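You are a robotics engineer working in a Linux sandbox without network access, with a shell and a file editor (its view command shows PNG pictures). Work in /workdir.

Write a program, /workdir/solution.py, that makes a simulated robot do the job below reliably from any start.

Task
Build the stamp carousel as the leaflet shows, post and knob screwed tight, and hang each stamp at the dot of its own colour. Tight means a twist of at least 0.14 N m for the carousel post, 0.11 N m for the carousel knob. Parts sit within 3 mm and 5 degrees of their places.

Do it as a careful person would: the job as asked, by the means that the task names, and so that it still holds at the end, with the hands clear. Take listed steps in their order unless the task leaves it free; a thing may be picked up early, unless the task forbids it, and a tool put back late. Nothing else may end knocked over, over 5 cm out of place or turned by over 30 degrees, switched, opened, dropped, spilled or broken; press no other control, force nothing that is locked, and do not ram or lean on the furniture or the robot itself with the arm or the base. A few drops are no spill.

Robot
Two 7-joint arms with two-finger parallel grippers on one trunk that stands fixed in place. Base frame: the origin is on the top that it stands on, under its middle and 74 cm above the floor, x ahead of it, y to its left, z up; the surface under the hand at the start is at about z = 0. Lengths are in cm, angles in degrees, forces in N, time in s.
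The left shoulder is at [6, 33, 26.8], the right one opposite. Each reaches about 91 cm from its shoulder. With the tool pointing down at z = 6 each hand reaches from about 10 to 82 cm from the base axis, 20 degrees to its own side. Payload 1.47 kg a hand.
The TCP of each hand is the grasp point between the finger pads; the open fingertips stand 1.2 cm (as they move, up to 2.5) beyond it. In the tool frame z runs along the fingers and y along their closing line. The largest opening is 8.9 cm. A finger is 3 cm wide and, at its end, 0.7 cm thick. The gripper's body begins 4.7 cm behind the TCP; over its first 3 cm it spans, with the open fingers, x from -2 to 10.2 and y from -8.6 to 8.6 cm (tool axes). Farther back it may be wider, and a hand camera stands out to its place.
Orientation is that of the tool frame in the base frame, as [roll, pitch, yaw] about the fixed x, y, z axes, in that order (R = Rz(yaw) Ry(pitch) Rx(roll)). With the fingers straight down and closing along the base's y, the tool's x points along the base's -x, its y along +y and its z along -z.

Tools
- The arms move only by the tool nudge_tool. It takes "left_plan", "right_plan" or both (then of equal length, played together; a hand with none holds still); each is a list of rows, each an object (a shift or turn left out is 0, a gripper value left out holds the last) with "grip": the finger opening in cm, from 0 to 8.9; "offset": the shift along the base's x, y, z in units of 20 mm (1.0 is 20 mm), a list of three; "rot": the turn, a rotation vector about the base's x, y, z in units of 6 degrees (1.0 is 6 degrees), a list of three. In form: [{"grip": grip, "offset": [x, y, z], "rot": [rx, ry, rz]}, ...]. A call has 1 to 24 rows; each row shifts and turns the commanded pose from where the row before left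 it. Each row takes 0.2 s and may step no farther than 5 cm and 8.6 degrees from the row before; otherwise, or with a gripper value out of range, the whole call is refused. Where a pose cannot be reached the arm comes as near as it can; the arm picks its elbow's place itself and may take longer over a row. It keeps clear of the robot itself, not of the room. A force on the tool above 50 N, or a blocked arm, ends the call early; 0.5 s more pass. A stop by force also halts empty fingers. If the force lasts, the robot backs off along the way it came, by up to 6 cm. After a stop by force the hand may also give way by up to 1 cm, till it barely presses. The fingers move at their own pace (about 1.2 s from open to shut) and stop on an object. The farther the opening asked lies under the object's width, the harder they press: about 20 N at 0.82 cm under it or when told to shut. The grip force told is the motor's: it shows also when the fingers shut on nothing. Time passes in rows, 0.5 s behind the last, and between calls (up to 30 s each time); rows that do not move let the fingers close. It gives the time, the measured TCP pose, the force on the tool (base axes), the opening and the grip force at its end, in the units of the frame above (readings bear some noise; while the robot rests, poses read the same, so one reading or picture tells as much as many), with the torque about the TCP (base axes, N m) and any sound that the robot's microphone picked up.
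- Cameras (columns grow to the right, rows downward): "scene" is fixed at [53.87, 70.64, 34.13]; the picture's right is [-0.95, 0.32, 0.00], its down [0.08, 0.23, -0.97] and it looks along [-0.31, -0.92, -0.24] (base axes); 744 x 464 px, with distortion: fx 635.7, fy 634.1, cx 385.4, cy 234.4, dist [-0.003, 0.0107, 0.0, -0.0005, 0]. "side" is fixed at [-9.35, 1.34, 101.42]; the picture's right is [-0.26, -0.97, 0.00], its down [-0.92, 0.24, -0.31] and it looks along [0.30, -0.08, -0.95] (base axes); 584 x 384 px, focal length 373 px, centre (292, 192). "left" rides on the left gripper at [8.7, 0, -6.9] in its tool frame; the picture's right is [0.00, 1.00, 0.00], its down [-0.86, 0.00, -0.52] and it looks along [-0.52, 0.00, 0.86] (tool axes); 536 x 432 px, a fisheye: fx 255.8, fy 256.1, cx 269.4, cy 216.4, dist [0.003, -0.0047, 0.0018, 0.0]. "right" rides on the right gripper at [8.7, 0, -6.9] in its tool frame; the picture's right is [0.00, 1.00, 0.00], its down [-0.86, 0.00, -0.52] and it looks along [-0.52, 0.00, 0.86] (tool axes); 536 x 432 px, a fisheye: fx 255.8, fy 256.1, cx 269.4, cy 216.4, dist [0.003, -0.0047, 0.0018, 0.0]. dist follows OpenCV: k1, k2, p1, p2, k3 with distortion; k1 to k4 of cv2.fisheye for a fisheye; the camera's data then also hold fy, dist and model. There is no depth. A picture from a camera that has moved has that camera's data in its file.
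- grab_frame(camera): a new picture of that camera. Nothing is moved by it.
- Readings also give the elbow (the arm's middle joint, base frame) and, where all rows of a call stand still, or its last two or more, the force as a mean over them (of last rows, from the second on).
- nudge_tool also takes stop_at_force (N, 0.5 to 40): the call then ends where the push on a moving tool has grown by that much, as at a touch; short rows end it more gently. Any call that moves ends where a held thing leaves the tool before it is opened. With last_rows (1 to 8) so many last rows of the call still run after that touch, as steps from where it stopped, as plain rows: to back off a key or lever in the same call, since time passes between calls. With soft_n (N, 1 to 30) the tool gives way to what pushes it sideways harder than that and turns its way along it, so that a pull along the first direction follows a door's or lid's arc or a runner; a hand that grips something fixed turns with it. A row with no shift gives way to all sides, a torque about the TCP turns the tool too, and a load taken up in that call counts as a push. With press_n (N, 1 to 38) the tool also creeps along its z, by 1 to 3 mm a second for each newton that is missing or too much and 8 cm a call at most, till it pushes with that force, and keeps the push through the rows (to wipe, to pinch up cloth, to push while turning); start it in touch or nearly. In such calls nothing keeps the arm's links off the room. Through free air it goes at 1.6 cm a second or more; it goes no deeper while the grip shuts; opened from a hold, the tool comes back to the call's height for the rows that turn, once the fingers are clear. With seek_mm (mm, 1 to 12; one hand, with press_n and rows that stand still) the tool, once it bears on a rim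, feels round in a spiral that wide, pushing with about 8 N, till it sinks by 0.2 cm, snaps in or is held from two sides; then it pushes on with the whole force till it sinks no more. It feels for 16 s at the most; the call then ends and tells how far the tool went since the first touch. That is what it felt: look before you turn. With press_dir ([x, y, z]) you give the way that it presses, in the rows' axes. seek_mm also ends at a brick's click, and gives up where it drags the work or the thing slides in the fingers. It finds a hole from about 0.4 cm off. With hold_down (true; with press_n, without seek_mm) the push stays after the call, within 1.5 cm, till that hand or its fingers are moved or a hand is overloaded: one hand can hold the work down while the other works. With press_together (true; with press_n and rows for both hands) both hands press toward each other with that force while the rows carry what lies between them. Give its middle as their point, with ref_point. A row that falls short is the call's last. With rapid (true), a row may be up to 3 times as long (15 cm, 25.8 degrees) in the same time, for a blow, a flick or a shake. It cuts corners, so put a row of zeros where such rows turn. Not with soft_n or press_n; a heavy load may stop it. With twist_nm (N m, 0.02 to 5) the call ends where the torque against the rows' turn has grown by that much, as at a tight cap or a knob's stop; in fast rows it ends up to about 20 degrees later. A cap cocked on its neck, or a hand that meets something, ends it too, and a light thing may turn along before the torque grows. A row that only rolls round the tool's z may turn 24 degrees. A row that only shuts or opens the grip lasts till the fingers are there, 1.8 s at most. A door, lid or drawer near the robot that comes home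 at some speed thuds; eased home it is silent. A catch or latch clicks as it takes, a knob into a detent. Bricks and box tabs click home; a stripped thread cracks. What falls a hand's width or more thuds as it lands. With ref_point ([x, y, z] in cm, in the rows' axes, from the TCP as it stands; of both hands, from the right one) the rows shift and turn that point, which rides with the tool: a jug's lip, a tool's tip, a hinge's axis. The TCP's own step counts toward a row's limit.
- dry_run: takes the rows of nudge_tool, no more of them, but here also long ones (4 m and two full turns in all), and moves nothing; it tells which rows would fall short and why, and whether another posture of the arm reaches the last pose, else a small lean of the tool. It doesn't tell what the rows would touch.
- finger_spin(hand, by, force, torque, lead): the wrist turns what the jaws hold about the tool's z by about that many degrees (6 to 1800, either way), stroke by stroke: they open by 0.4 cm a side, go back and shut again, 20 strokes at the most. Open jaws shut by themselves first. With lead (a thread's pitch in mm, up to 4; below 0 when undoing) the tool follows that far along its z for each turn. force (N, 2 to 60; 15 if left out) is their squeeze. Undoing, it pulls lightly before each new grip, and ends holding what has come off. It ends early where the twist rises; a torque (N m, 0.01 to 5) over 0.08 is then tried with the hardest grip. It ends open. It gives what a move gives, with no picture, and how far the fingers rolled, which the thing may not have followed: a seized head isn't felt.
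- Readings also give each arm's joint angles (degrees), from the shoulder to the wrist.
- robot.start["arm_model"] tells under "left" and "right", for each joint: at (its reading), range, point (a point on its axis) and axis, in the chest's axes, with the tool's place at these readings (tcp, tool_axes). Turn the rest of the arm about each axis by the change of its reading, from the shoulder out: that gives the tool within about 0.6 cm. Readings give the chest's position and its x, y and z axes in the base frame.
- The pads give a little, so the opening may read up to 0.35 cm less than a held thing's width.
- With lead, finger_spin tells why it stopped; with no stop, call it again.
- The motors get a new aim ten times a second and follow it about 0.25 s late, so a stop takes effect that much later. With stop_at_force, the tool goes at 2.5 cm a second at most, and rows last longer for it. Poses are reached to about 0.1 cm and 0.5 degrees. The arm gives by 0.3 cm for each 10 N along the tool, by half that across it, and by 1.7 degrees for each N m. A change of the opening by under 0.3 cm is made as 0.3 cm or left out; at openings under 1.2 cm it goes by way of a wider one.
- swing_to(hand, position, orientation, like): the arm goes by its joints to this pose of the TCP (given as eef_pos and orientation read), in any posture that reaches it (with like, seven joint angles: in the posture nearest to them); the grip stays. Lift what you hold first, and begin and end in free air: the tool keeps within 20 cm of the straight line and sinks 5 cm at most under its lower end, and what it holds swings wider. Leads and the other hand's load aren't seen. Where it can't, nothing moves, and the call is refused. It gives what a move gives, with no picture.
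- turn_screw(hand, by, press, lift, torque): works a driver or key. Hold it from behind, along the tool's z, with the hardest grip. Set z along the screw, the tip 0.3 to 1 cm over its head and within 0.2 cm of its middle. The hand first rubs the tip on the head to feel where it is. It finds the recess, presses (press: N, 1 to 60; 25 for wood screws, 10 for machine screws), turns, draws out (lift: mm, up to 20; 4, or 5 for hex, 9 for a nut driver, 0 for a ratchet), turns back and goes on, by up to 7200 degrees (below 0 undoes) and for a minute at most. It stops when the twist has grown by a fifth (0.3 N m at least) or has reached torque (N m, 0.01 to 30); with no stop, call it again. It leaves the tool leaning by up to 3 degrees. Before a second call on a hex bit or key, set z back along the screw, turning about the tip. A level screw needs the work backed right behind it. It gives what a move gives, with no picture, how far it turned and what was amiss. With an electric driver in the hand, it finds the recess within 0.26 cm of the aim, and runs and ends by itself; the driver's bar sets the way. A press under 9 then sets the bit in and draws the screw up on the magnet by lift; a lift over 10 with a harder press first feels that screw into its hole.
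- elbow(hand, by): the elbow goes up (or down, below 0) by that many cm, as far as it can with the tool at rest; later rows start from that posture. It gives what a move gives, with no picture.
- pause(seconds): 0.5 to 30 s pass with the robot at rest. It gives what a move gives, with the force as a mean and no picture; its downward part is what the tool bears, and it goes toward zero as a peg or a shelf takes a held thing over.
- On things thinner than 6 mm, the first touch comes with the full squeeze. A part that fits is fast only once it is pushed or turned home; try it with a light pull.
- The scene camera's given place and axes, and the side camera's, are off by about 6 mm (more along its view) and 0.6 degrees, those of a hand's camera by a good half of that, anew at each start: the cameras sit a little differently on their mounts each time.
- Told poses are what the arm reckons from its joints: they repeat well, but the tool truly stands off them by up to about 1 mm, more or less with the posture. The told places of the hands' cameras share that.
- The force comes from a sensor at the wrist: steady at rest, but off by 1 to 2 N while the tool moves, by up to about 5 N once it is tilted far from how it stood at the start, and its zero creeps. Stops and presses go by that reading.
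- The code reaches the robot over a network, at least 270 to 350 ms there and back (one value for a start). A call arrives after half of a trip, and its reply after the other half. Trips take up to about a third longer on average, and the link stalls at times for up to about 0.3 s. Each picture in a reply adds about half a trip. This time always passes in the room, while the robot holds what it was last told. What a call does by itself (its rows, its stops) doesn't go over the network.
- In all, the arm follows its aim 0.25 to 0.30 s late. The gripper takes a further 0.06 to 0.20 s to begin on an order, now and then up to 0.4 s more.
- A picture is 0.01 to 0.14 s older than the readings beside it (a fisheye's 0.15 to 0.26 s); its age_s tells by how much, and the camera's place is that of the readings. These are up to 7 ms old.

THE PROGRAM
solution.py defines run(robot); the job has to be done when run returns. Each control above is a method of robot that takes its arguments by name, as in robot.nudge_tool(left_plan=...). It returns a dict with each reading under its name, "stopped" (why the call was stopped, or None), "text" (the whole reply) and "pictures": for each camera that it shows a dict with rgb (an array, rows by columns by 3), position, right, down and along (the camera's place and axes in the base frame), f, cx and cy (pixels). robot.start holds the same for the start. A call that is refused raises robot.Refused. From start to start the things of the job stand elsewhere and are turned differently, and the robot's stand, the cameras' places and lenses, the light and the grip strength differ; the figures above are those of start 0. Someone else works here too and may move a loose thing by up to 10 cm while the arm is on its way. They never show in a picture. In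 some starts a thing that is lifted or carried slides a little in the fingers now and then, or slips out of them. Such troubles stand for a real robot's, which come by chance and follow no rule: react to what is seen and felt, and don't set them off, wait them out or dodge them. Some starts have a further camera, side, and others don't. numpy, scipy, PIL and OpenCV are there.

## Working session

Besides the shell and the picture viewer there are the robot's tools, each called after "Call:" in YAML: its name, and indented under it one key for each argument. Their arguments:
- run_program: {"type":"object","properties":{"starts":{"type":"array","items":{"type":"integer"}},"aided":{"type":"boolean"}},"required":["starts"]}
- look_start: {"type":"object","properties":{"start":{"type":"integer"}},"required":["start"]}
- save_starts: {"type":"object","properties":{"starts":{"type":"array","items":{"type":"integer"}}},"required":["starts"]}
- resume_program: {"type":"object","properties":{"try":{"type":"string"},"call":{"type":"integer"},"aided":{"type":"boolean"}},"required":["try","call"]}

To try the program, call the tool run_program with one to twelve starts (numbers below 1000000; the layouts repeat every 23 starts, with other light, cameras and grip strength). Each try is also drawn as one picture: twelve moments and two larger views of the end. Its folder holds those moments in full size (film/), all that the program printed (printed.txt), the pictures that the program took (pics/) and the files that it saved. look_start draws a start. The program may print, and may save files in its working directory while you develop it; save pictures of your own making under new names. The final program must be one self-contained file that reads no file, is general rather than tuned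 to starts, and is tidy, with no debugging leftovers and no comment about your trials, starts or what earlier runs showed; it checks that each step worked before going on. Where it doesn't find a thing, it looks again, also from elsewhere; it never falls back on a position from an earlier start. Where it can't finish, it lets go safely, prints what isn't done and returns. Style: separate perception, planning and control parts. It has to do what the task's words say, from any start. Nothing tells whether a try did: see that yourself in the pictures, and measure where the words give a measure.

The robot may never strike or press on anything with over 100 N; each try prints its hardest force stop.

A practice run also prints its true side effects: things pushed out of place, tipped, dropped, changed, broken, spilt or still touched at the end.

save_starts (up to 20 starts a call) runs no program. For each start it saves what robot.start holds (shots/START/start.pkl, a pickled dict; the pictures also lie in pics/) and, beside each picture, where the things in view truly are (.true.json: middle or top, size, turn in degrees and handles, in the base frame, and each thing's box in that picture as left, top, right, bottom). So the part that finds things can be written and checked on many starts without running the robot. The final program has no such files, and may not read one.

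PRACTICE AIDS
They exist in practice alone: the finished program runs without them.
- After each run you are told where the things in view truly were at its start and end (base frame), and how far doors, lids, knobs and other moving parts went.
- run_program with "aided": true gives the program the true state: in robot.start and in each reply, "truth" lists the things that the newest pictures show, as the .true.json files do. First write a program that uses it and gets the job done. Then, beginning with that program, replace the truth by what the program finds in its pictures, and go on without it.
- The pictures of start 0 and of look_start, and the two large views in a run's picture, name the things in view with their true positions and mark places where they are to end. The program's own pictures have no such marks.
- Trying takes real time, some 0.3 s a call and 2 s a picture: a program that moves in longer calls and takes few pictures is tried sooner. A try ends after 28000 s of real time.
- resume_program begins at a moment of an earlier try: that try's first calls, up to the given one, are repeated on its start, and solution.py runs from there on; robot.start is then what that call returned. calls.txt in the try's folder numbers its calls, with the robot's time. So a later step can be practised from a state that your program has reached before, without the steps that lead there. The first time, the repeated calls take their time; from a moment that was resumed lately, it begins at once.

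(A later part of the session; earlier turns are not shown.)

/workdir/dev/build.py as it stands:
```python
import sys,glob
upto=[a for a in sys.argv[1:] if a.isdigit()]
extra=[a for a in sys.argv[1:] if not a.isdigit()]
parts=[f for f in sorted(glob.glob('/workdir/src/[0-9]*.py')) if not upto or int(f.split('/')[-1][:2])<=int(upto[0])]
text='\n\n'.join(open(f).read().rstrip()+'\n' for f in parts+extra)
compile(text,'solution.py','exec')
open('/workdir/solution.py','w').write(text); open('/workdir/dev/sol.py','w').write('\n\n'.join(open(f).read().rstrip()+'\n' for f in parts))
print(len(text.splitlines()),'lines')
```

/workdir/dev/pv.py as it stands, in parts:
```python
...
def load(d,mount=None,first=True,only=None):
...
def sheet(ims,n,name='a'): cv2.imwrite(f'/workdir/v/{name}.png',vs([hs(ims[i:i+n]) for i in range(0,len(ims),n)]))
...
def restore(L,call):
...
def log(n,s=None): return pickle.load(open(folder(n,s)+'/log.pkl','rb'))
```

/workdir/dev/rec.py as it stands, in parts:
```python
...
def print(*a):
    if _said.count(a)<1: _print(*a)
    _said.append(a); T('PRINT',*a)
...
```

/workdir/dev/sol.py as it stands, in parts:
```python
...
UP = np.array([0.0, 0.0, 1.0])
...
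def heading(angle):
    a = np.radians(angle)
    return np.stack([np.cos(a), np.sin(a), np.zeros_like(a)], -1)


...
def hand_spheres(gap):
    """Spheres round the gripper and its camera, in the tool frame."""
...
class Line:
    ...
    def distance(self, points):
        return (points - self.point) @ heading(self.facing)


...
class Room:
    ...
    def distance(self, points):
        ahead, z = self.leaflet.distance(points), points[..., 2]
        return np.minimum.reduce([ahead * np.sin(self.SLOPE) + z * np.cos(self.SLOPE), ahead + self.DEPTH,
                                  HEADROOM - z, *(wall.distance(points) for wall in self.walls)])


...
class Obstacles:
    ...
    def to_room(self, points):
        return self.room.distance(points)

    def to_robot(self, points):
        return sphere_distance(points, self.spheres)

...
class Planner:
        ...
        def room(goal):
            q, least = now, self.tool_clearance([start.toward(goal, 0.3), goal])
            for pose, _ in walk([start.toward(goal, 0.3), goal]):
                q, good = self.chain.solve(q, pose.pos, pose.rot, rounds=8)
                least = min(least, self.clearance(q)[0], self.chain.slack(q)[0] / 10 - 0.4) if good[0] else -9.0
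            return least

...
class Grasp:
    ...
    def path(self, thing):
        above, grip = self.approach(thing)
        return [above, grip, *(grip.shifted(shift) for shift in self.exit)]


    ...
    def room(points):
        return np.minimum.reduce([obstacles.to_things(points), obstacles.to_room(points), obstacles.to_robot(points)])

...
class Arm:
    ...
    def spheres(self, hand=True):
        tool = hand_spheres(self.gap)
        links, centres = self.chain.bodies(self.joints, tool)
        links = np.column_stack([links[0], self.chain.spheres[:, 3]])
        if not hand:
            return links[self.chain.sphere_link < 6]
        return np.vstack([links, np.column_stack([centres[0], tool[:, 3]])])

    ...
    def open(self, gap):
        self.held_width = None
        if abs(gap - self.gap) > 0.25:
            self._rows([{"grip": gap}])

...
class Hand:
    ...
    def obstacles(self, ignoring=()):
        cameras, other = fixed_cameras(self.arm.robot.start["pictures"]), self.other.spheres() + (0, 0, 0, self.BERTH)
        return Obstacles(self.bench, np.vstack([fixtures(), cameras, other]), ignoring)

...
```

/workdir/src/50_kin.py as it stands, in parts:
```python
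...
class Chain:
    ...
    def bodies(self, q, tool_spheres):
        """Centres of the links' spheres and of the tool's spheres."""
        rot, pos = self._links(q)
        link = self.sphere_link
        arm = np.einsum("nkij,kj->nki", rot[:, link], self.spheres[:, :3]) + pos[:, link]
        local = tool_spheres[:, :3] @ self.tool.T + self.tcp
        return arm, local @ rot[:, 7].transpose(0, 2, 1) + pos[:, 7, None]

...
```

Call:
resume_program:
  try: "048_start118"
  call: 275

```text
start 118: the program ran to its end; ended at 673 s after 3 calls; force stops 0; side effects: stamp black is still touched; picture: runs/050_start118/film.png
truly, at the start (base frame, cm): carousel foot middle [33.7, -24.8, 1.4], turned -95.0 degrees; spacer tube middle [45.3, -28.1, 4.3], turned -122.0 degrees; large fork disc middle [43.4, -5.6, 1.1], turned -91.0 degrees; black knob stamp middle [26.1, -4.4, 3.4], turned -16.0 degrees; yellow knob stamp middle [14.4, 3.9, 3.4], turned 28.0 degrees; blue knob stamp middle [28.8, -35.9, 3.4], turned -87.0 degrees; orange knob stamp middle [17.3, -18.9, 3.4], turned 129.0 degrees; white knob stamp middle [4.8, -45.2, 3.4], turned -10.0 degrees; green knob stamp middle [21.2, -42.9, 3.4], turned -76.0 degrees; purple knob stamp middle [21.1, -35.4, 3.4], turned 32.0 degrees; red knob stamp middle [23.7, 5.3, 3.4], turned 114.0 degrees; small fork disc middle [44.3, -42.2, 1.1], turned -111.0 degrees; pink knob stamp middle [24.1, -54.0, 3.1], turned 72.0 degrees; teal knob stamp middle [26.7, -14.1, 3.1], turned -103.0 degrees; brown knob stamp middle [29.0, -43.3, 3.1], turned 55.0 degrees; grey knob stamp middle [8.6, -20.7, 3.1], turned 148.0 degrees
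truly, at the end (base frame, cm): carousel foot middle [34.1, -25.2, 1.4], turned -99.0 degrees; spacer tube middle [34.1, 5.7, 3.1], turned -128.0 degrees; large fork disc middle [34.1, -25.3, 8.7], turned -106.0 degrees; black knob stamp middle [27.3, -23.5, 6.8], turned -97.0 degrees; yellow knob stamp middle [14.4, 3.9, 3.4], turned 28.0 degrees; blue knob stamp middle [15.5, -43.8, 1.1], turned 96.0 degrees; orange knob stamp middle [17.3, -18.9, 3.4], turned 129.0 degrees; white knob stamp middle [40.0, -32.5, 1.1], turned -71.0 degrees; green knob stamp middle [21.2, -42.9, 3.4], turned -76.0 degrees; purple knob stamp middle [35.8, -18.7, 6.7], turned 153.0 degrees; red knob stamp middle [23.7, 5.3, 3.4], turned 114.0 degrees; small fork disc middle [44.3, -42.2, 1.1], turned -111.0 degrees; pink knob stamp middle [23.8, -55.7, 3.1], turned 26.0 degrees; teal knob stamp middle [26.7, -14.1, 3.1], turned -103.0 degrees; brown knob stamp middle [29.5, -50.4, 1.1], turned -21.0 degrees; grey knob stamp middle [8.6, -20.7, 3.1], turned 148.0 degrees
{'stopped': "stopped in row 5 (right hand): the force on the tool changed by as much as was asked; the commanded pose now lies on the row's line, as far along as the tool got", 'clock': 671.0, 'left_eef_pos': [12.03, 68.0, 38.04], 'left_joint angles': [-17.6, -35.9, -42.3, 113.1, -23.4, 94.6, 124.1], 'right_eef_pos': [27.46, -23.48, 10.83], 'right_orientation': [180.0, 0.6, 4.0], 'right_contact_force': [-0.4, 0.5, 0.1], 'right_moment': [-0.02, -0.08, -0.01], 'right_finger_gap': 2.27, 'right_finger_force': 27.3, 'right_joint angles': [20.9, -39.4, 3.5, 171.4, 3.3, 48.5, 17.4], 'right_elbow': [-7.69, -37.9, 52.8], 'stopped in row 5 (right hand)': "the force on the tool changed by as much as was asked; the commanded pose now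 lies on the row's line, as far along as the tool got"}
```

```bash
cd /workdir && python3 dev/build.py; ls runs/049_start116/pics runs/049_start116/film; cat src/22_room.py src/52_world.py
```

```text
2579 lines
runs/049_start116/film:
00_0s.png
01_31s.png
02_49s.png
03_102s.png
04_129s.png
05_154s.png
06_202s.png
07_249s.png
08_314s.png
09_391s.png
10_462s.png
11_541s.png

runs/049_start116/pics:
251_scene.json
251_scene.png
252_right.json
252_right.png
253_side.json
253_side.png
@dataclass(frozen=True)
class Line:
    """A straight line on the table: a point on it, and the azimuth of its free side."""
    point: np.ndarray
    facing: float

    def distance(self, points):
        return (points - self.point) @ heading(self.facing)


@dataclass(frozen=True)
class Room:
    """The wall on the right and the leaflet, which leans back from its lower edge to the rear wall.

    Until the leaflet has been seen, the arms stay behind a fence that leaves just room to look for it.
    """
    SLOPE, DEPTH = np.radians(60.0), 15.0
    FENCE = Line(np.array([47.0, 0.0, 0.0]), 180.0)
    walls: tuple
    leaflet: Line = FENCE

    @staticmethod
    def around(body):
        """The tightest room that the robot could stand in as it does."""
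        walls = []
        for facing in (80.0, 100.0):
            reach = (body[:, :3] @ heading(facing) - body[:, 3]).min() - 2.5
            walls.append(Line(reach * heading(facing), facing))
        return Room(tuple(walls))

    def distance(self, points):
        ahead, z = self.leaflet.distance(points), points[..., 2]
        return np.minimum.reduce([ahead * np.sin(self.SLOPE) + z * np.cos(self.SLOPE), ahead + self.DEPTH,
                                  HEADROOM - z, *(wall.distance(points) for wall in self.walls)])


def find_wall(pictures):
    """The nearest long straight edge on the right of the table, or None."""
    cell, depth, frame = 0.25, 60.0, Pose.upright(25.0, -38.0, yaw=-90.0)
    sideways = np.arange(-27, 27, 0.75)
    points = frame(grid(np.arange(-6, depth + 6, cell), sideways))
    total, count = np.zeros(points.shape[:2]), np.zeros(points.shape[:2])
    for picture in pictures:
        pixels = picture.project(points)
        step = 1.5 * unit(picture.project(points + (0, 0.1, 0)) - pixels)
        near, far = picture.sample(pixels + step), picture.sample(pixels - step)
        contrast = norm(near - far) / (norm(near + far) / 2 + 0.4)
        seen = picture.shows(points)
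        total += seen * ndimage.maximum_filter1d(seen * contrast ** 2 / (contrast ** 2 + 0.06 ** 2), 3, 0)
        count += seen
    offsets, angles = np.arange(0, depth, cell), np.arange(-12, 12.1, 0.5)
    rows = np.round((6 + offsets[:, None, None] + np.tan(np.radians(angles))[:, None] * sideways) / cell)
    cells = rows.astype(int).clip(0, len(points) - 1), np.arange(len(sideways))
    score = total[cells].sum(-1) / count[cells].sum(-1).clip(0.4 * len(sideways))
    score -= ndimage.minimum_filter1d(score, int(5 / cell), 0)
    best = score.max(1)
    peaks = (best == ndimage.maximum_filter1d(best, int(4 / cell))) & (best > max(0.3, 0.6 * best.max()))
    if not peaks.any():
        return None
    first = peaks.argmax()
    return Line(frame((offsets[first], 0, 0)), 90.0 - angles[score[first].argmax()])


def find_leaflet(pictures, wall):
    """The leaflet's lower edge: where its print looks the same from every place. None if nowhere."""
    sideways, upward, _ = np.moveaxis(grid(np.arange(-18, 18, 0.5), np.arange(3, 22, 0.5)), -1, 0)[..., None]
    best, best_agreement = None, 0.6
    for ahead in np.arange(18, 42, 0.5):
        point, seen = wall.point + 36 * heading(wall.facing) + ahead * heading(wall.facing - 90), None
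        for facing in wall.facing + 90 + np.array([0, -2, 2, -4, 4]):
            slope = UP * np.sin(Room.SLOPE) - heading(facing) * np.cos(Room.SLOPE)
            points = point + sideways * heading(facing + 90) + upward * slope
            seen = np.array([picture.shows(points) for picture in pictures]) if seen is None else seen
            grey = np.array([picture.sample(picture.project(points)).mean(-1) for picture in pictures])
            detail = ndimage.gaussian_filter(grey, (0, 0.8, 0.8)) - ndimage.gaussian_filter(grey, (0, 3, 3))
            detail = detail.clip(-0.1, 0.1) * seen
            power = (detail ** 2).sum(0)
            agreement = (detail.sum(0) ** 2 - power).sum() / (((seen.sum(0) - 1) * power).sum() + 1.0)
            if agreement > best_agreement:
                best, best_agreement = Line(point, facing), agreement
    return best
class Obstacles:
    """Distances from points to the room, to the rest of the robot and to what stands on the table."""
    TALLEST, UNSEEN = 21.0, 19.0

    def __init__(self, bench, robot, ignoring=()):
        self.room, self.clutter = bench.room, bench.clutter
        self.barrels = barrels_of(bench.others(*ignoring))
        self.spheres = robot

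    def to_room(self, points):
        return self.room.distance(points)

    def to_robot(self, points):
        return sphere_distance(points, self.spheres)

    def to_things(self, points):
        """Before the table has been surveyed, all space near it counts as taken."""
        if not self.clutter:
            return points[..., 2] - self.UNSEEN
        distance = points[..., 2] - self.TALLEST
        low = distance < 9.0
        distance[low] = np.minimum(barrel_distance(points[low], self.barrels), self.clutter.distance(points[low]) - 0.5)
        return distance


def sphere_distance(points, spheres):
    """Distance from each point to the nearest of the spheres."""
    distances = cdist(points.reshape(-1, 3), spheres[:, :3])
    distances -= spheres[:, 3]
    return distances.min(1).reshape(points.shape[:-1])


class Planner:
    """Finds postures and ways for one arm among given obstacles.

    All clearances are counted beyond the margins below, so zero is just acceptable. The margins
    are eased by a share for a move that was already planned once and may now be a little different.
    Poses near the shunned ones, where the hand has failed before, are not offered again.
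    """
    ROOM_MARGIN = 1.5
    ROBOT_MARGIN = 0.8
    THING_MARGIN = 0.3
    OWN_MARGIN = 2.4
    JOINT_MARGIN = 7.0
    KEEP_OUT = keep_out()

    def __init__(self, chain, obstacles, tool_spheres, rng, ease, shunned):
        self.chain, self.obstacles, self.tool, self.rng = chain, obstacles, tool_spheres, rng
        self.strictness, self.shunned = 1.0 - ease, shunned

    def _outer_clearance(self, centres, radii):
        return (np.minimum.reduce([self.obstacles.to_things(centres) - self.THING_MARGIN * self.strictness,
                                   self.obstacles.to_room(centres) - self.ROOM_MARGIN * self.strictness,
                                   self.obstacles.to_robot(centres) - self.ROBOT_MARGIN * self.strictness])
                - radii).min(-1)

    def _over_table(self, centres):
        """The fingers may come right down to the table; the rest of the hand keeps off it."""
        radii = self.tool[:, 3]
        return (centres[..., 2] - radii + np.where(radii < 0.6, 1.5, -0.5)).min(-1)

    def tool_clearance(self, poses):
        """Clearance of the hand alone on straight moves through the poses, which needs no posture."""
        centres = np.array([pose(self.tool[:, :3]) for pose, _ in walk(poses)])
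        own = (sphere_distance(centres, self.KEEP_OUT) - self.tool[:, 3]).min()
        return min(own, self._outer_clearance(centres, self.tool[:, 3]).min(), self._over_table(centres).min())

    def clearance(self, q):
        """Clearance of whole postures."""
        link, radii = self.chain.sphere_link, self.chain.spheres[:, 3]
        arm, tool = self.chain.bodies(q, self.tool)
        moving = link >= 2
        result = np.minimum.reduce([
            self._outer_clearance(arm[:, moving], radii[moving]), (arm[..., 2] - radii)[:, moving].min(1) - 1.0,
            self._outer_clearance(tool, self.tool[:, 3]), (tool[..., 2] - self.tool[:, 3]).min(1) + 0.3])
        margins = np.where(link <= 2, self.OWN_MARGIN, self.ROBOT_MARGIN)
        for near, far, far_radii in ((link <= 4, tool, self.tool[:, 3]),
                                     (link <= 2, arm[:, link >= 5], radii[link >= 5])):
            a = arm[:, near]
            squared = ((a ** 2).sum(-1)[:, :, None] + (far ** 2).sum(-1)[:, None]
                       - 2 * a @ far.transpose(0, 2, 1))
            apart = np.sqrt(squared.clip(0)) - (radii + margins)[near, None] - far_radii
            result = np.minimum(result, apart.min((1, 2)))
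        return result

    def postures(self, poses, now, count=48):
        """Postures for poses[0] from which the tool can go straight on through the other poses.

        Returns (cost, posture) pairs, the best first.
        """
        q = np.vstack([now, self.chain.seeds(poses[0].pos, count, self.rng)])
        first, good = self.chain.solve(q, poses[0].pos, poses[0].rot)
        least_slack = self.JOINT_MARGIN * self.strictness
        first = first[good & (self.chain.slack(first) > least_slack)]
        q, room, slack = first, np.full(len(first), 5.0), self.chain.slack(first)
        strain = np.zeros(len(first))
        for pose, length in walk(poses):
            if not len(q):
                return []
            before = q
            q, good = self.chain.solve(q, pose.pos, pose.rot, rounds=6)
            room = np.minimum(room, self.clearance(q))
            slack = np.minimum(slack, self.chain.slack(q))
            strain = np.maximum(strain, np.abs(q - before).max(1) / max(length, 1.0))
            good &= (room > 0) & (slack > least_slack) & (strain * self.strictness < 9.0)
            first, q, room, slack, strain = (a[good] for a in (first, q, room, slack, strain))
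        if not len(q):
            return []
        elbow = self.chain.bodies(first, self.tool)[0][:, self.chain.sphere_link >= 2]
        radii = self.chain.spheres[self.chain.sphere_link >= 2, 3]
        elbow_room = (np.minimum(self.obstacles.to_room(elbow), self.obstacles.to_robot(elbow)) - radii).min(1)
        cost = (joint_distance(first, now) / 150 + (6 - elbow_room).clip(0) / 2 + (25 - slack).clip(0) / 12
                + (2 - room).clip(0) / 2 + strain / 6 + (np.abs(first[:, 1]) - 55).clip(0) / 20
                + (np.abs(first[:, 4]) - 80).clip(0) / 60 + (20 - first[:, 5]).clip(0, 20) / 15)
        return [(cost[i], first[i]) for i in np.argsort(cost)]

    def roomiest(self, start, goals, now):
        """The first goal that the tool can go straight to from the present posture, else the least cramped one.

        Returns it with its clearance; the tight place that the tool sets out from isn't counted.
        """
        def room(goal):
            q, least = now, self.tool_clearance([start.toward(goal, 0.3), goal])
            for pose, _ in walk([start.toward(goal, 0.3), goal]):
                q, good = self.chain.solve(q, pose.pos, pose.rot, rounds=8)
                least = min(least, self.clearance(q)[0], self.chain.slack(q)[0] / 10 - 0.4) if good[0] else -9.0
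            return least

        return max(((goal, room(goal)) for goal in goals), key=lambda pair: min(pair[1], 0))

    def choices(self, options, now, enough=4):
        """Turn options (cost, poses, tag) into choices (cost, posture, tag), the best first."""
        weighed, found = [], []
        for cost, poses, tag in options:
            room = self.tool_clearance(poses)
            if room > 0 and all(pose_distance(pose, bad) > 3.0 for pose in poses for bad in self.shunned):
                turning = norm(rotvec(poses[0].rot @ self.chain.pose(now).rot.T))
                weighed.append((cost + max(1.5 - room, 0) + turning / 500, cost, poses, tag))
        for weight, cost, poses, tag in sorted(weighed, key=lambda option: option[0]):
            found += [(cost + effort, posture, tag) for effort, posture in self.postures(poses, now)[:2]]
            if len(found) >= 2 * enough and min(choice[0] for choice in found) < weight + 4.0:
                break
        return sorted(found, key=lambda choice: choice[0])

    def _leg_is_clear(self, a, b, least):
        """Whether a swing keeps its distance; near its ends it needs no more than they have."""
        count = int(joint_distance(a, b) / 2.0) + 3
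        q = np.linspace(a, b, count)
        clear = self.clearance(q)
        travelled = np.linspace(0, joint_distance(a, b), count)
        wanted = np.minimum.reduce([np.full(count, least), clear[0] - 0.2 + travelled / 12,
                                    clear[-1] - 0.2 + travelled[::-1] / 12])
        return bool((clear >= wanted).all())

    def _stopovers(self, start, goal, least, count):
        """Postures straight above start and goal, and round those between them with the tool to any side."""
        rng, tries = self.rng, 5 * count
        seeds = start + rng.uniform(-0.4, 1.4, (tries, 1)).clip(0, 1) * (goal - start)
        spread = rng.uniform(0.2, 1.0, (tries, 1))
        shifts = spread * rng.uniform((-24, -24, -4), (24, 24, 26), (tries, 3))
        seeds[:8], spread[:8], shifts[:8] = [start, goal] * 4, 0, np.repeat([4, 8, 14, 22], 2)[:, None] * UP
        seeds[:, 6] += rng.normal(0, 50, tries) * spread[:, 0] ** 2
        pos, rot = self.chain.tools(seeds)
        q, good = self.chain.solve(seeds + spread * rng.normal(0, 20, seeds.shape), pos + shifts, rot, 10)
        q = q[good & (self.chain.slack(q) > self.JOINT_MARGIN) & (np.abs(q[:, (1, 5)]) > (3, 12)).all(1)]
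        return q[self.clearance(q) > least + 0.3][:count] if len(q) else q

    def way(self, start, goal):
        """Postures to swing through from start to goal, or None. Roomy, short and low ways are preferred."""
        return self._way(start, goal, 2.0, 80) or self._way(start, goal, 1.0, 140)

    def _way(self, start, goal, least, count):
        if self._leg_is_clear(start, goal, least):
            return self._legs(start, goal)
        nodes = np.vstack([start, goal, self._stopovers(start, goal, least, count)])
        heights = self.chain.tools(nodes)[0][:, 2]
        costs = joint_distance(nodes[:, None], nodes) + heights[:, None] + heights
        is_clear = functools.cache(lambda i, j: self._leg_is_clear(nodes[i], nodes[j], least))
        for _ in range(4 * count):
            route, following = [0], dijkstra(costs, indices=1, return_predecessors=True)[1]
            if following[0] < 0:
                break
            while route[-1] != 1:
                route.append(following[route[-1]])
            legs = list(zip(route, route[1:]))
            blocked = next((leg for leg in legs if not is_clear(*leg)), None)
            if not blocked:
                return [stop for i, j in legs for stop in self._legs(nodes[i], nodes[j])]
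            costs[blocked] = costs[blocked[::-1]] = np.inf
            costs[list(blocked)] += 15
        return None

    def _legs(self, a, b):
        """Cut a swing into legs on which the tool stays near the straight line."""
        path = np.array([self.chain.pose(q).pos for q in np.linspace(a, b, 9)])
        bow = norm(path - np.linspace(path[0], path[-1], 9)).max()
        sag = min(path[0, 2], path[-1, 2]) - path[:, 2].min()
        if bow < 10 and sag < 2:
            return [b]
        return self._legs(a, (a + b) / 2) + self._legs((a + b) / 2, b)


def joint_distance(a, b):
    return norm((a - b) * np.array([1.0, 1.0, 0.8, 0.9, 0.6, 0.6, 0.3]))


def pose_distance(a, b):
    """Length of a straight move, with six degrees counted as one centimetre."""
    return max(norm(a.pos - b.pos), norm(rotvec(a.rot @ b.rot.T)) / 6)


def walk(poses, spacing=2.5):
    """Closely spaced poses along straight moves, each with the length of its step."""
    yield poses[0], 0.0
    for a, b in zip(poses, poses[1:]):
        count = max(1, int(np.ceil(pose_distance(a, b) / spacing)))
        for i in range(1, count + 1):
            yield a.toward(b, i / count), pose_distance(a, b) / count
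```

```bash
cd /workdir/dev && cat ../src/50_kin.py | head -90; cat > t_blk.py <<'EOF'
from pv import *
import json
d='/workdir/runs/049_start116/pics/'
L=log(47,93); b=restore(L,300); print('93 wall',[(w.point,w.facing) for w in b.bench.room.walls])
q=np.array([34.7, -59.4, 51.8, 161.4, 28.9, 58.5, 51.4]); ch=b.arm.chain
arm,tool=ch.bodies(q,hand_spheres(2.3)); r=ch.spheres[:,3]; O=b.hand.obstacles()
for c,rr,l in zip(arm[0],r,ch.sphere_link): 
    if l in(2,3,4): print(l,c,rr,'wall %.1f robot %.1f'%(O.to_room(c)-rr,O.to_robot(c)-rr))
ims=[]
for n in ('251_scene','253_side'):
    im=cv2.imread(d+n+'.png'); J=json.load(open(d+n+'.json')); im=cv2.resize(im,None,fx=2,fy=2,interpolation=cv2.INTER_CUBIC)
    R=np.array([J['right'],J['down'],J['along']])
    def pr(p): c=R@(p-J['position']); return (c[:2]/c[2]*J['f']+(J['cx'],J['cy']))*2,J['f']/c[2]*2
    for c,rr in zip(arm[0],r):
        p,s=pr(c); cv2.circle(im,tuple(int(v) for v in p),int(rr*s),(0,0,255),1)
    w=b.bench.room.walls[0]
    for z in (0,45):
      for t in range(-60,30,3): cv2.circle(im,tuple(int(v) for v in pr(w.point+t*heading(w.facing-90)+z*UP)[0]),2,(255,0,0),-1)
    ims.append(im)
sheet(ims,1)
EOF
python3 t_blk.py
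```

```text
# =============================================================================
# Planning
# =============================================================================

class Chain:
    """Kinematics of one arm; every method works on many postures at once."""
    # The share of the joints' ranges in which the elbow is up and the wrist is not turned over.
    EASY_RANGES = [(-180, 180), (-84, 84), (-180, 180), (0, 180), (-135, 135), (-50, 150), (-180, 180)]

    def __init__(self, model, chest):
        points, axes = np.array(model["point"], float), unit(model["axis"])
        tcp, tool = np.array(model["tcp"], float), np.array(model["tool_axes"], float)
        for i, reading in enumerate(model["at"]):
            back = turn(axes[i], -reading)
            points[i + 1:] = (points[i + 1:] - points[i]) @ back.T + points[i]
            axes[i + 1:] = axes[i + 1:] @ back.T
            tcp, tool = back @ (tcp - points[i]) + points[i], tool @ back.T
        self.points, self.axes, self.tcp = points + chest, axes, tcp + chest
        self.tool = Rotation.from_matrix(tool.T).as_matrix()
        self.low, self.high = np.clip(np.transpose(model["range"]), *np.transpose(self.EASY_RANGES))
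        self.shoulder = self.points[0]
        self._skew = np.array([np.cross(np.eye(3), axis) for axis in axes])
        mirror = np.array([1, np.sign(self.shoulder[1]), 1])
        parts = [(link, beads(self.shoulder + mirror * a, self.shoulder + mirror * b, radius))
                 for link, a, b, radius in LINK_CAPSULES]
        self.sphere_link = np.concatenate([[link] * len(s) for link, s in parts])
        self.spheres = np.vstack([s for _, s in parts])

    def _links(self, q):
        q = np.radians(np.atleast_2d(q))
        rot, pos = np.empty((len(q), 8, 3, 3)), np.zeros((len(q), 8, 3))
        rot[:, 0] = np.eye(3)
        for i, k in enumerate(self._skew):
            a = q[:, i, None, None]
            rot[:, i + 1] = rot[:, i] @ (np.eye(3) + np.sin(a) * k + (1 - np.cos(a)) * (k @ k))
            pos[:, i + 1] = pos[:, i] + (rot[:, i] - rot[:, i + 1]) @ self.points[i]
        return rot, pos

    def tools(self, q):
        """The tool's positions and axes."""
        rot, pos = self._links(q)
        return rot[:, 7] @ self.tcp + pos[:, 7], rot[:, 7] @ self.tool

    def pose(self, q):
        return Pose(*(column[0] for column in self.tools(q)))

    def bodies(self, q, tool_spheres):
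        """Centres of the links' spheres and of the tool's spheres."""
        rot, pos = self._links(q)
        link = self.sphere_link
        arm = np.einsum("nkij,kj->nki", rot[:, link], self.spheres[:, :3]) + pos[:, link]
        local = tool_spheres[:, :3] @ self.tool.T + self.tcp
        return arm, local @ rot[:, 7].transpose(0, 2, 1) + pos[:, 7, None]

    def solve(self, q, pos, rot, rounds=24):
        """Postures near q that put the tool at (pos, rot), and which of them truly do."""
        q, lever = np.array(np.atleast_2d(q), float), 20.0
        for left in range(rounds, -1, -1):
            link_rot, link_pos = self._links(q)
            tcp = link_rot[:, 7] @ self.tcp + link_pos[:, 7]
            off = rot @ (link_rot[:, 7] @ self.tool).transpose(0, 2, 1)
            twist = Rotation.from_matrix(off).as_rotvec()
            error = np.hstack([pos - tcp, lever * twist])
            if left == 0 or norm(error).max() < 0.01:
                break
            axes = np.einsum("nkij,kj->nki", link_rot[:, :7], self.axes)
            pivots = np.einsum("nkij,kj->nki", link_rot[:, :7], self.points) + link_pos[:, :7]
            jac = np.concatenate([np.cross(axes, tcp[:, None] - pivots), lever * axes], 2)
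            gram = jac.transpose(0, 2, 1) @ jac + 0.5 * np.eye(6)
            step = (jac @ np.linalg.solve(gram, error[..., None]))[..., 0]
            step *= np.minimum(1, 0.6 / np.abs(step).max(1, keepdims=True).clip(1e-9))
            q = wrap(q + np.degrees(step))
        return q, norm(error) < 0.05

    def slack(self, q):
        """Degrees between each posture and the nearest end of a joint's range."""
        return np.minimum(q - self.low, self.high - q).min(-1)

    def seeds(self, target, count, rng):
        """Varied elbow-up postures that face the target."""
        sign = self.axes[0, 2]
        bearing = azimuth(target - self.shoulder)
        swivel = rng.uniform(-110, 110, count)
        others = rng.uniform((-45, 70, -50, 15, -180), (45, 160, 50, 80, 180), (count, 5))
        return wrap(np.column_stack([sign * bearing + swivel, others[:, 0], -swivel, others[:, 1:]]))
93 wall [(array([ 25. , -45.5,   0. ]), np.float64(94.5))]
2 [  2.04 -27.25  26.81] 4.9 wall 15.1 robot 20.7
2 [  0.   -28.66  28.27] 4.9 wall 13.8 robot 21.8
2 [ -2.03 -30.07  29.74] 4.9 wall 12.6 robot 23.0
2 [ -4.07 -31.48  31.2 ] 4.9 wall 11.4 robot 24.3
2 [ -6.1  -32.89  32.66] 4.9 wall 10.1 robot 25.7
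2 [ -4.11 -35.77  32.66] 4.8 wall 7.2 robot 27.0
2 [ -3.11 -37.21  32.66] 4.8 wall 5.7 robot 26.9
2 [ -2.12 -38.64  32.66] 4.8 wall 4.2 robot 26.9
2 [ -4.6  -40.36  34.45] 4.8 wall 2.6 robot 29.2
2 [ -6.01 -41.34  35.46] 4.8 wall 1.8 robot 30.6
2 [ -7.43 -42.32  36.48] 4.8 wall 0.9 robot 32.0
3 [ -9.74 -42.96  38.54] 4.7 wall 0.6 robot 34.8
3 [-12.29 -42.75  39.97] 4.7 wall 1.0 robot 36.0
3 [-14.85 -42.54  41.4 ] 4.7 wall 1.4 robot 36.1
3 [-17.41 -42.33  42.83] 4.7 wall 1.8 robot 36.3
4 [-10.95 -45.    49.26] 4.7 wall -1.4 robot 38.0
4 [-10.45 -42.69  49.72] 4.7 wall 0.9 robot 35.7
4 [ -9.95 -40.38  50.18] 4.7 wall 3.1 robot 33.4
4 [ -9.46 -38.07  50.64] 4.7 wall 5.4 robot 31.1
4 [ -8.96 -35.76  51.1 ] 4.7 wall 7.7 robot 28.8
4 [ -8.46 -33.45  51.56] 4.7 wall 9.9 robot 26.5
4 [-10.85 -32.47  49.19] 4.7 wall 11.1 robot 25.5
4 [-12.04 -31.98  48.01] 4.7 wall 11.7 robot 25.1
4 [-13.23 -31.49  46.82] 4.7 wall 12.3 robot 24.7
4 [-11.09 -28.94  45.73] 4.7 wall 14.6 robot 22.0
4 [ -9.67 -27.24  45.  ] 4.7 wall 16.2 robot 20.3
4 [ -8.24 -25.55  44.27] 4.7 wall 17.8 robot 18.6
4 [ -6.82 -23.85  43.54] 4.7 wall 19.4 robot 16.9
```

View /workdir/v/a.png

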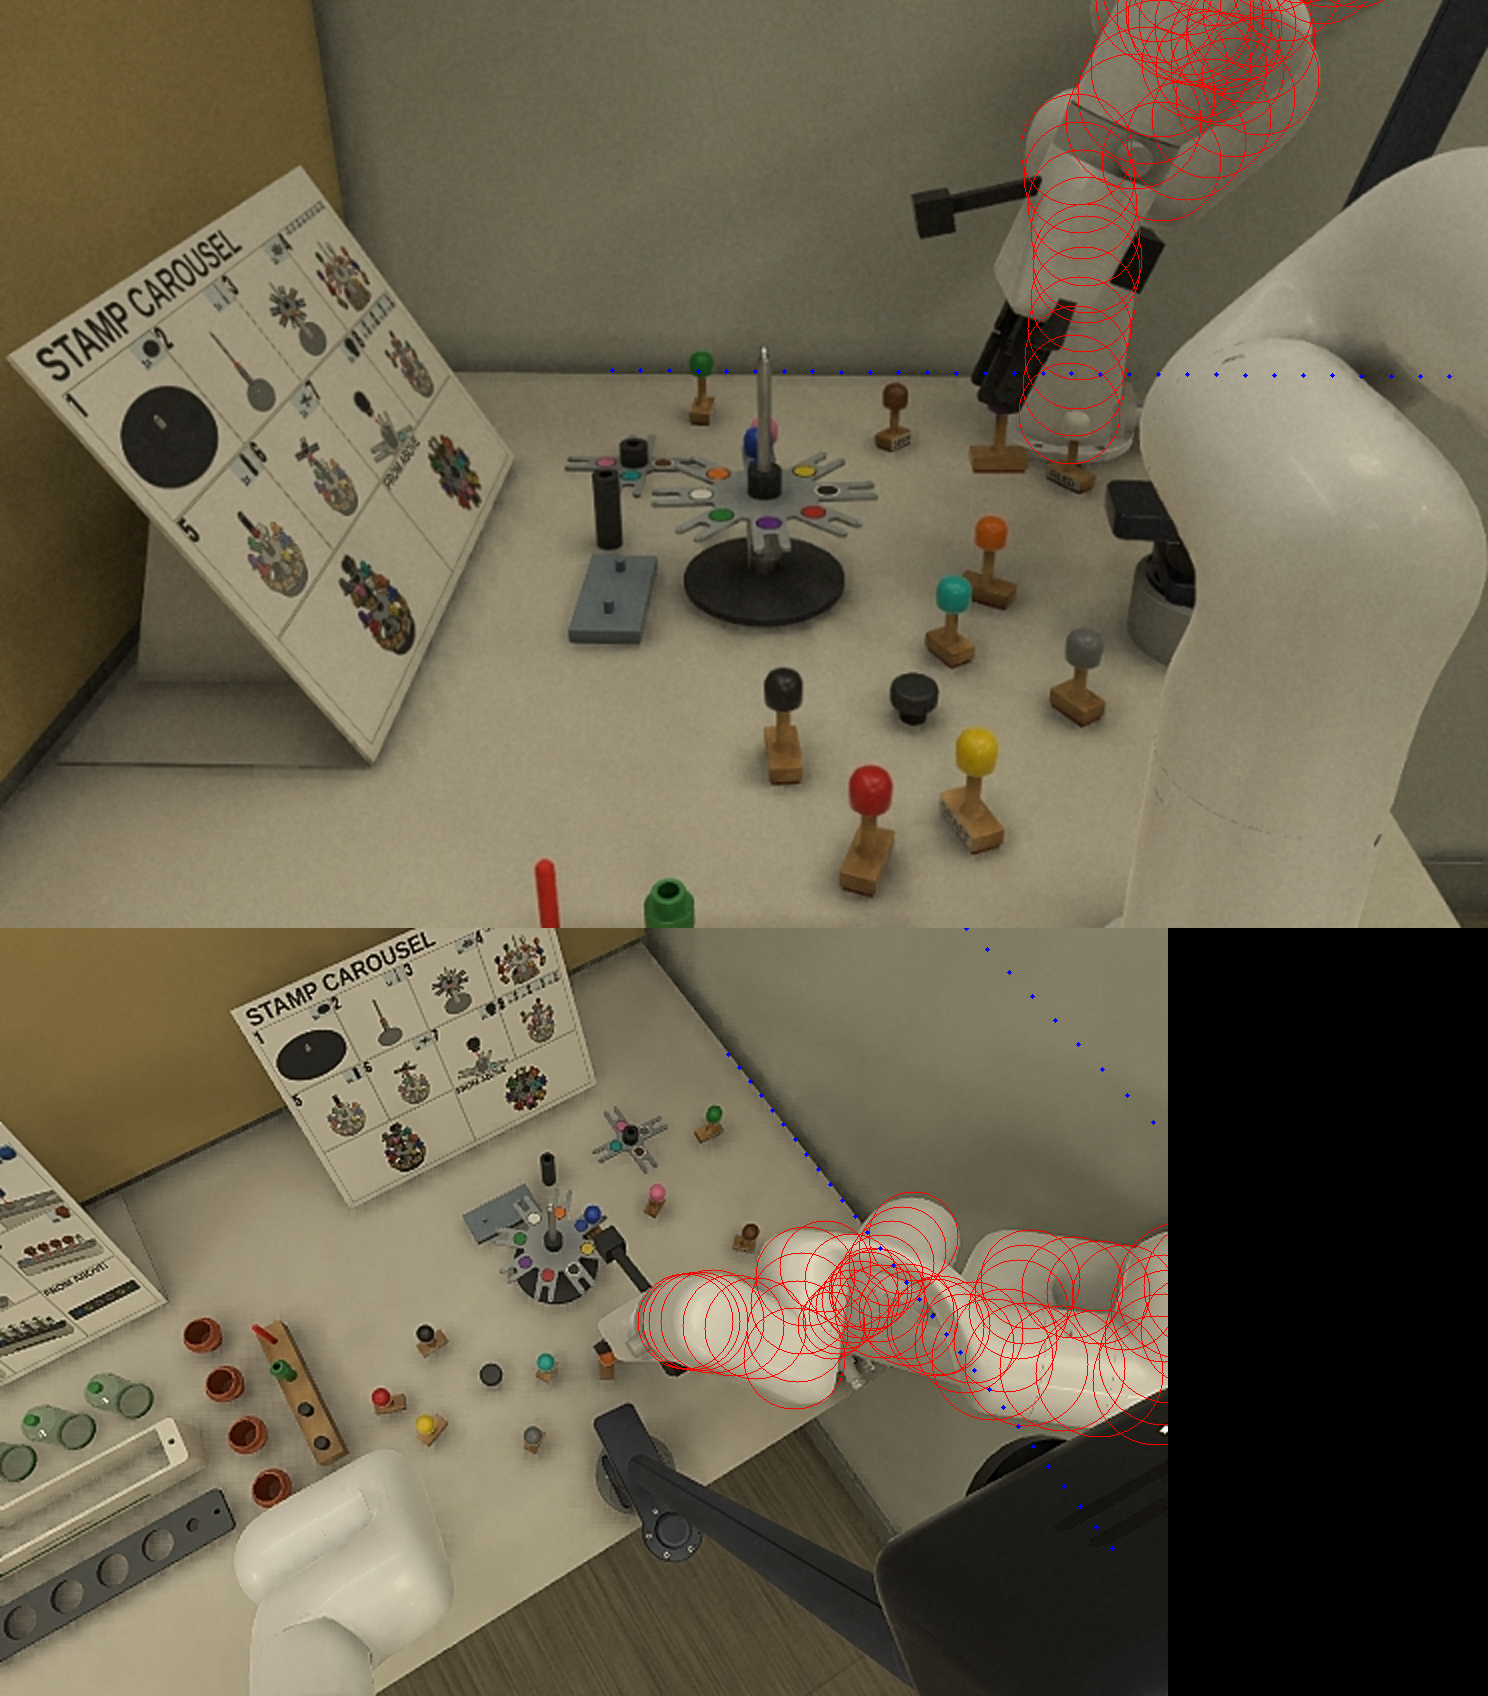

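```bash
cd /workdir && cat > solution.py <<'EOF'
def run(robot):
    s=robot.start
    print({k:v for k,v in s.items() if k in ('right_eef_pos','right_orientation','right_joint angles','right_elbow','stopped')})
EOF
```

```text
(no output)
```

Call:
resume_program:
  try: "048_start116"
  call: 210

```text
start 116: the program ran to its end; ended at 537 s after 0 calls; force stops 0; side effects: stamp purple is still touched; picture: runs/051_start116/film.png
truly, at the start (base frame, cm): carousel foot middle [31.1, -3.7, 1.4], turned -89.0 degrees; spacer tube middle [43.9, -8.7, 3.1], turned 58.0 degrees; large fork disc middle [40.5, 18.1, 1.1], turned -93.0 degrees; black knob stamp middle [27.9, 16.6, 3.4], turned -80.0 degrees; yellow knob stamp middle [16.9, 21.1, 3.4], turned 117.0 degrees; blue knob stamp middle [23.1, -15.9, 3.4], turned -93.0 degrees; orange knob stamp middle [14.7, -3.5, 3.4], turned -25.0 degrees; white knob stamp middle [6.5, -22.9, 3.4], turned 131.0 degrees; green knob stamp middle [29.0, -14.3, 3.4], turned -79.0 degrees; purple knob stamp middle [15.1, -10.8, 3.4], turned -44.0 degrees; red knob stamp middle [22.6, 24.9, 3.4], turned 76.0 degrees; small fork disc middle [44.6, -22.7, 1.1], turned 94.0 degrees; pink knob stamp middle [32.8, -20.5, 3.1], turned 123.0 degrees; teal knob stamp middle [17.6, 4.1, 3.1], turned -54.0 degrees; brown knob stamp middle [21.8, -29.2, 3.1], turned -129.0 degrees; grey knob stamp middle [9.7, 9.7, 3.1], turned -51.0 degrees
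truly, at the end (base frame, cm): carousel foot middle [31.1, -3.6, 1.4], turned -89.0 degrees; spacer tube middle [43.9, -8.7, 3.1], turned 58.0 degrees; large fork disc middle [31.1, -3.6, 8.7], turned -80.0 degrees; black knob stamp middle [27.9, 16.6, 3.4], turned -80.0 degrees; yellow knob stamp middle [16.9, 21.1, 3.4], turned 117.0 degrees; blue knob stamp middle [32.2, -10.0, 6.7], turned 10.0 degrees; orange knob stamp middle [14.7, -3.5, 3.4], turned -25.0 degrees; white knob stamp middle [6.5, -22.9, 3.4], turned 131.0 degrees; green knob stamp middle [40.1, -33.7, 3.4], turned -90.0 degrees; purple knob stamp middle [15.1, -10.8, 11.2], turned -44.0 degrees; red knob stamp middle [22.6, 24.9, 3.4], turned 76.0 degrees; small fork disc middle [44.6, -22.7, 1.1], turned 94.0 degrees; pink knob stamp middle [32.8, -20.5, 3.1], turned 123.0 degrees; teal knob stamp middle [17.6, 4.1, 3.1], turned -54.0 degrees; brown knob stamp middle [21.8, -29.2, 3.1], turned -129.0 degrees; grey knob stamp middle [9.7, 9.7, 3.1], turned -51.0 degrees
{'stopped': None, 'right_eef_pos': [14.97, -10.77, 15.72], 'right_orientation': [180.0, -19.9, -44.1], 'right_joint angles': [24.9, -55.9, 55.2, 157.6, 25.1, 70.9, 95.5], 'right_elbow': [-16.3, -38.62, 45.69]}
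```

```bash
cd /workdir && python3 dev/build.py; cd dev; cat > t_elb.py <<'EOF'
"least distance of the arm's links to the walls after each call"
from pv import *
rows=[]
for d in sorted(sum((glob.glob(f'/workdir/runs/{int(a):03d}_*') for a in sys.argv[1:]),[])):
    if not os.path.exists(d+'/log.pkl'): continue
    L=pickle.load(open(d+'/log.pkl','rb'))
    if len(L['calls'])<200: continue
    b=restore(L,200); ch=b.arm.chain; w=b.bench.room.walls[0]; prev=None
    C=[(i,n,k,c) for i,(n,k,c) in enumerate(L['calls'],1) if 'right_joint angles' in c and n in('swing_to','nudge_tool','finger_spin')]
    Q=np.array([c['right_joint angles'] for *_,c in C]); A=ch.bodies(Q,hand_spheres(3))[0]; D=(w.distance(A)-ch.spheres[:,3])[:,ch.sphere_link>=2].min(1)
    print(d.split('/')[-1],'wall',w.point[1],w.facing,'min %.1f'%D.min(),[(C[j][0],C[j][1][:2],round(float(D[j-1]),1),round(float(D[j]),1)) for j in range(1,len(C)) if D[j]<1.4 and D[j]<D[j-1]-.05][:6])
EOF
python3 t_elb.py 47 43 42 39 36 | awk '{ if ($6<3) print}'
```

```text
2579 lines
036_start46 wall -52.25 91.5 min 2.9 []
036_start47 wall -45.75 94.5 min 0.5 []
036_start48 wall -46.75 90.0 min 0.4 []
036_start51 wall -50.5 90.0 min 1.1 [(457, 'nu', 2.7, 1.1)]
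039_start55 wall -52.5 92.5 min 2.9 []
039_start56 wall -47.0 95.0 min 2.2 []
042_start64 wall -44.75 94.5 min 0.3 []
042_start65 wall -66.75 96.5 min 2.7 []
042_start68 wall -49.25 92.0 min 1.0 [(290, 'sw', 12.5, 1.0)]
042_start69 wall -52.25 91.5 min 2.8 []
042_start70 wall -45.75 94.5 min 0.9 []
042_start71 wall -46.5 90.0 min 0.4 []
042_start72 wall -64.25 90.0 min 2.8 []
043_start75 wall -46.5 96.5 min -0.8 [(517, 'nu', 9.3, 1.1), (518, 'nu', 1.1, -0.8)]
043_start79 wall -47.25 95.0 min 2.2 []
047_start111 wall -66.75 96.5 min 2.5 []
047_start93 wall -45.5 94.5 min 0.4 []
047_start94 wall -46.75 90.0 min 0.5 []
```

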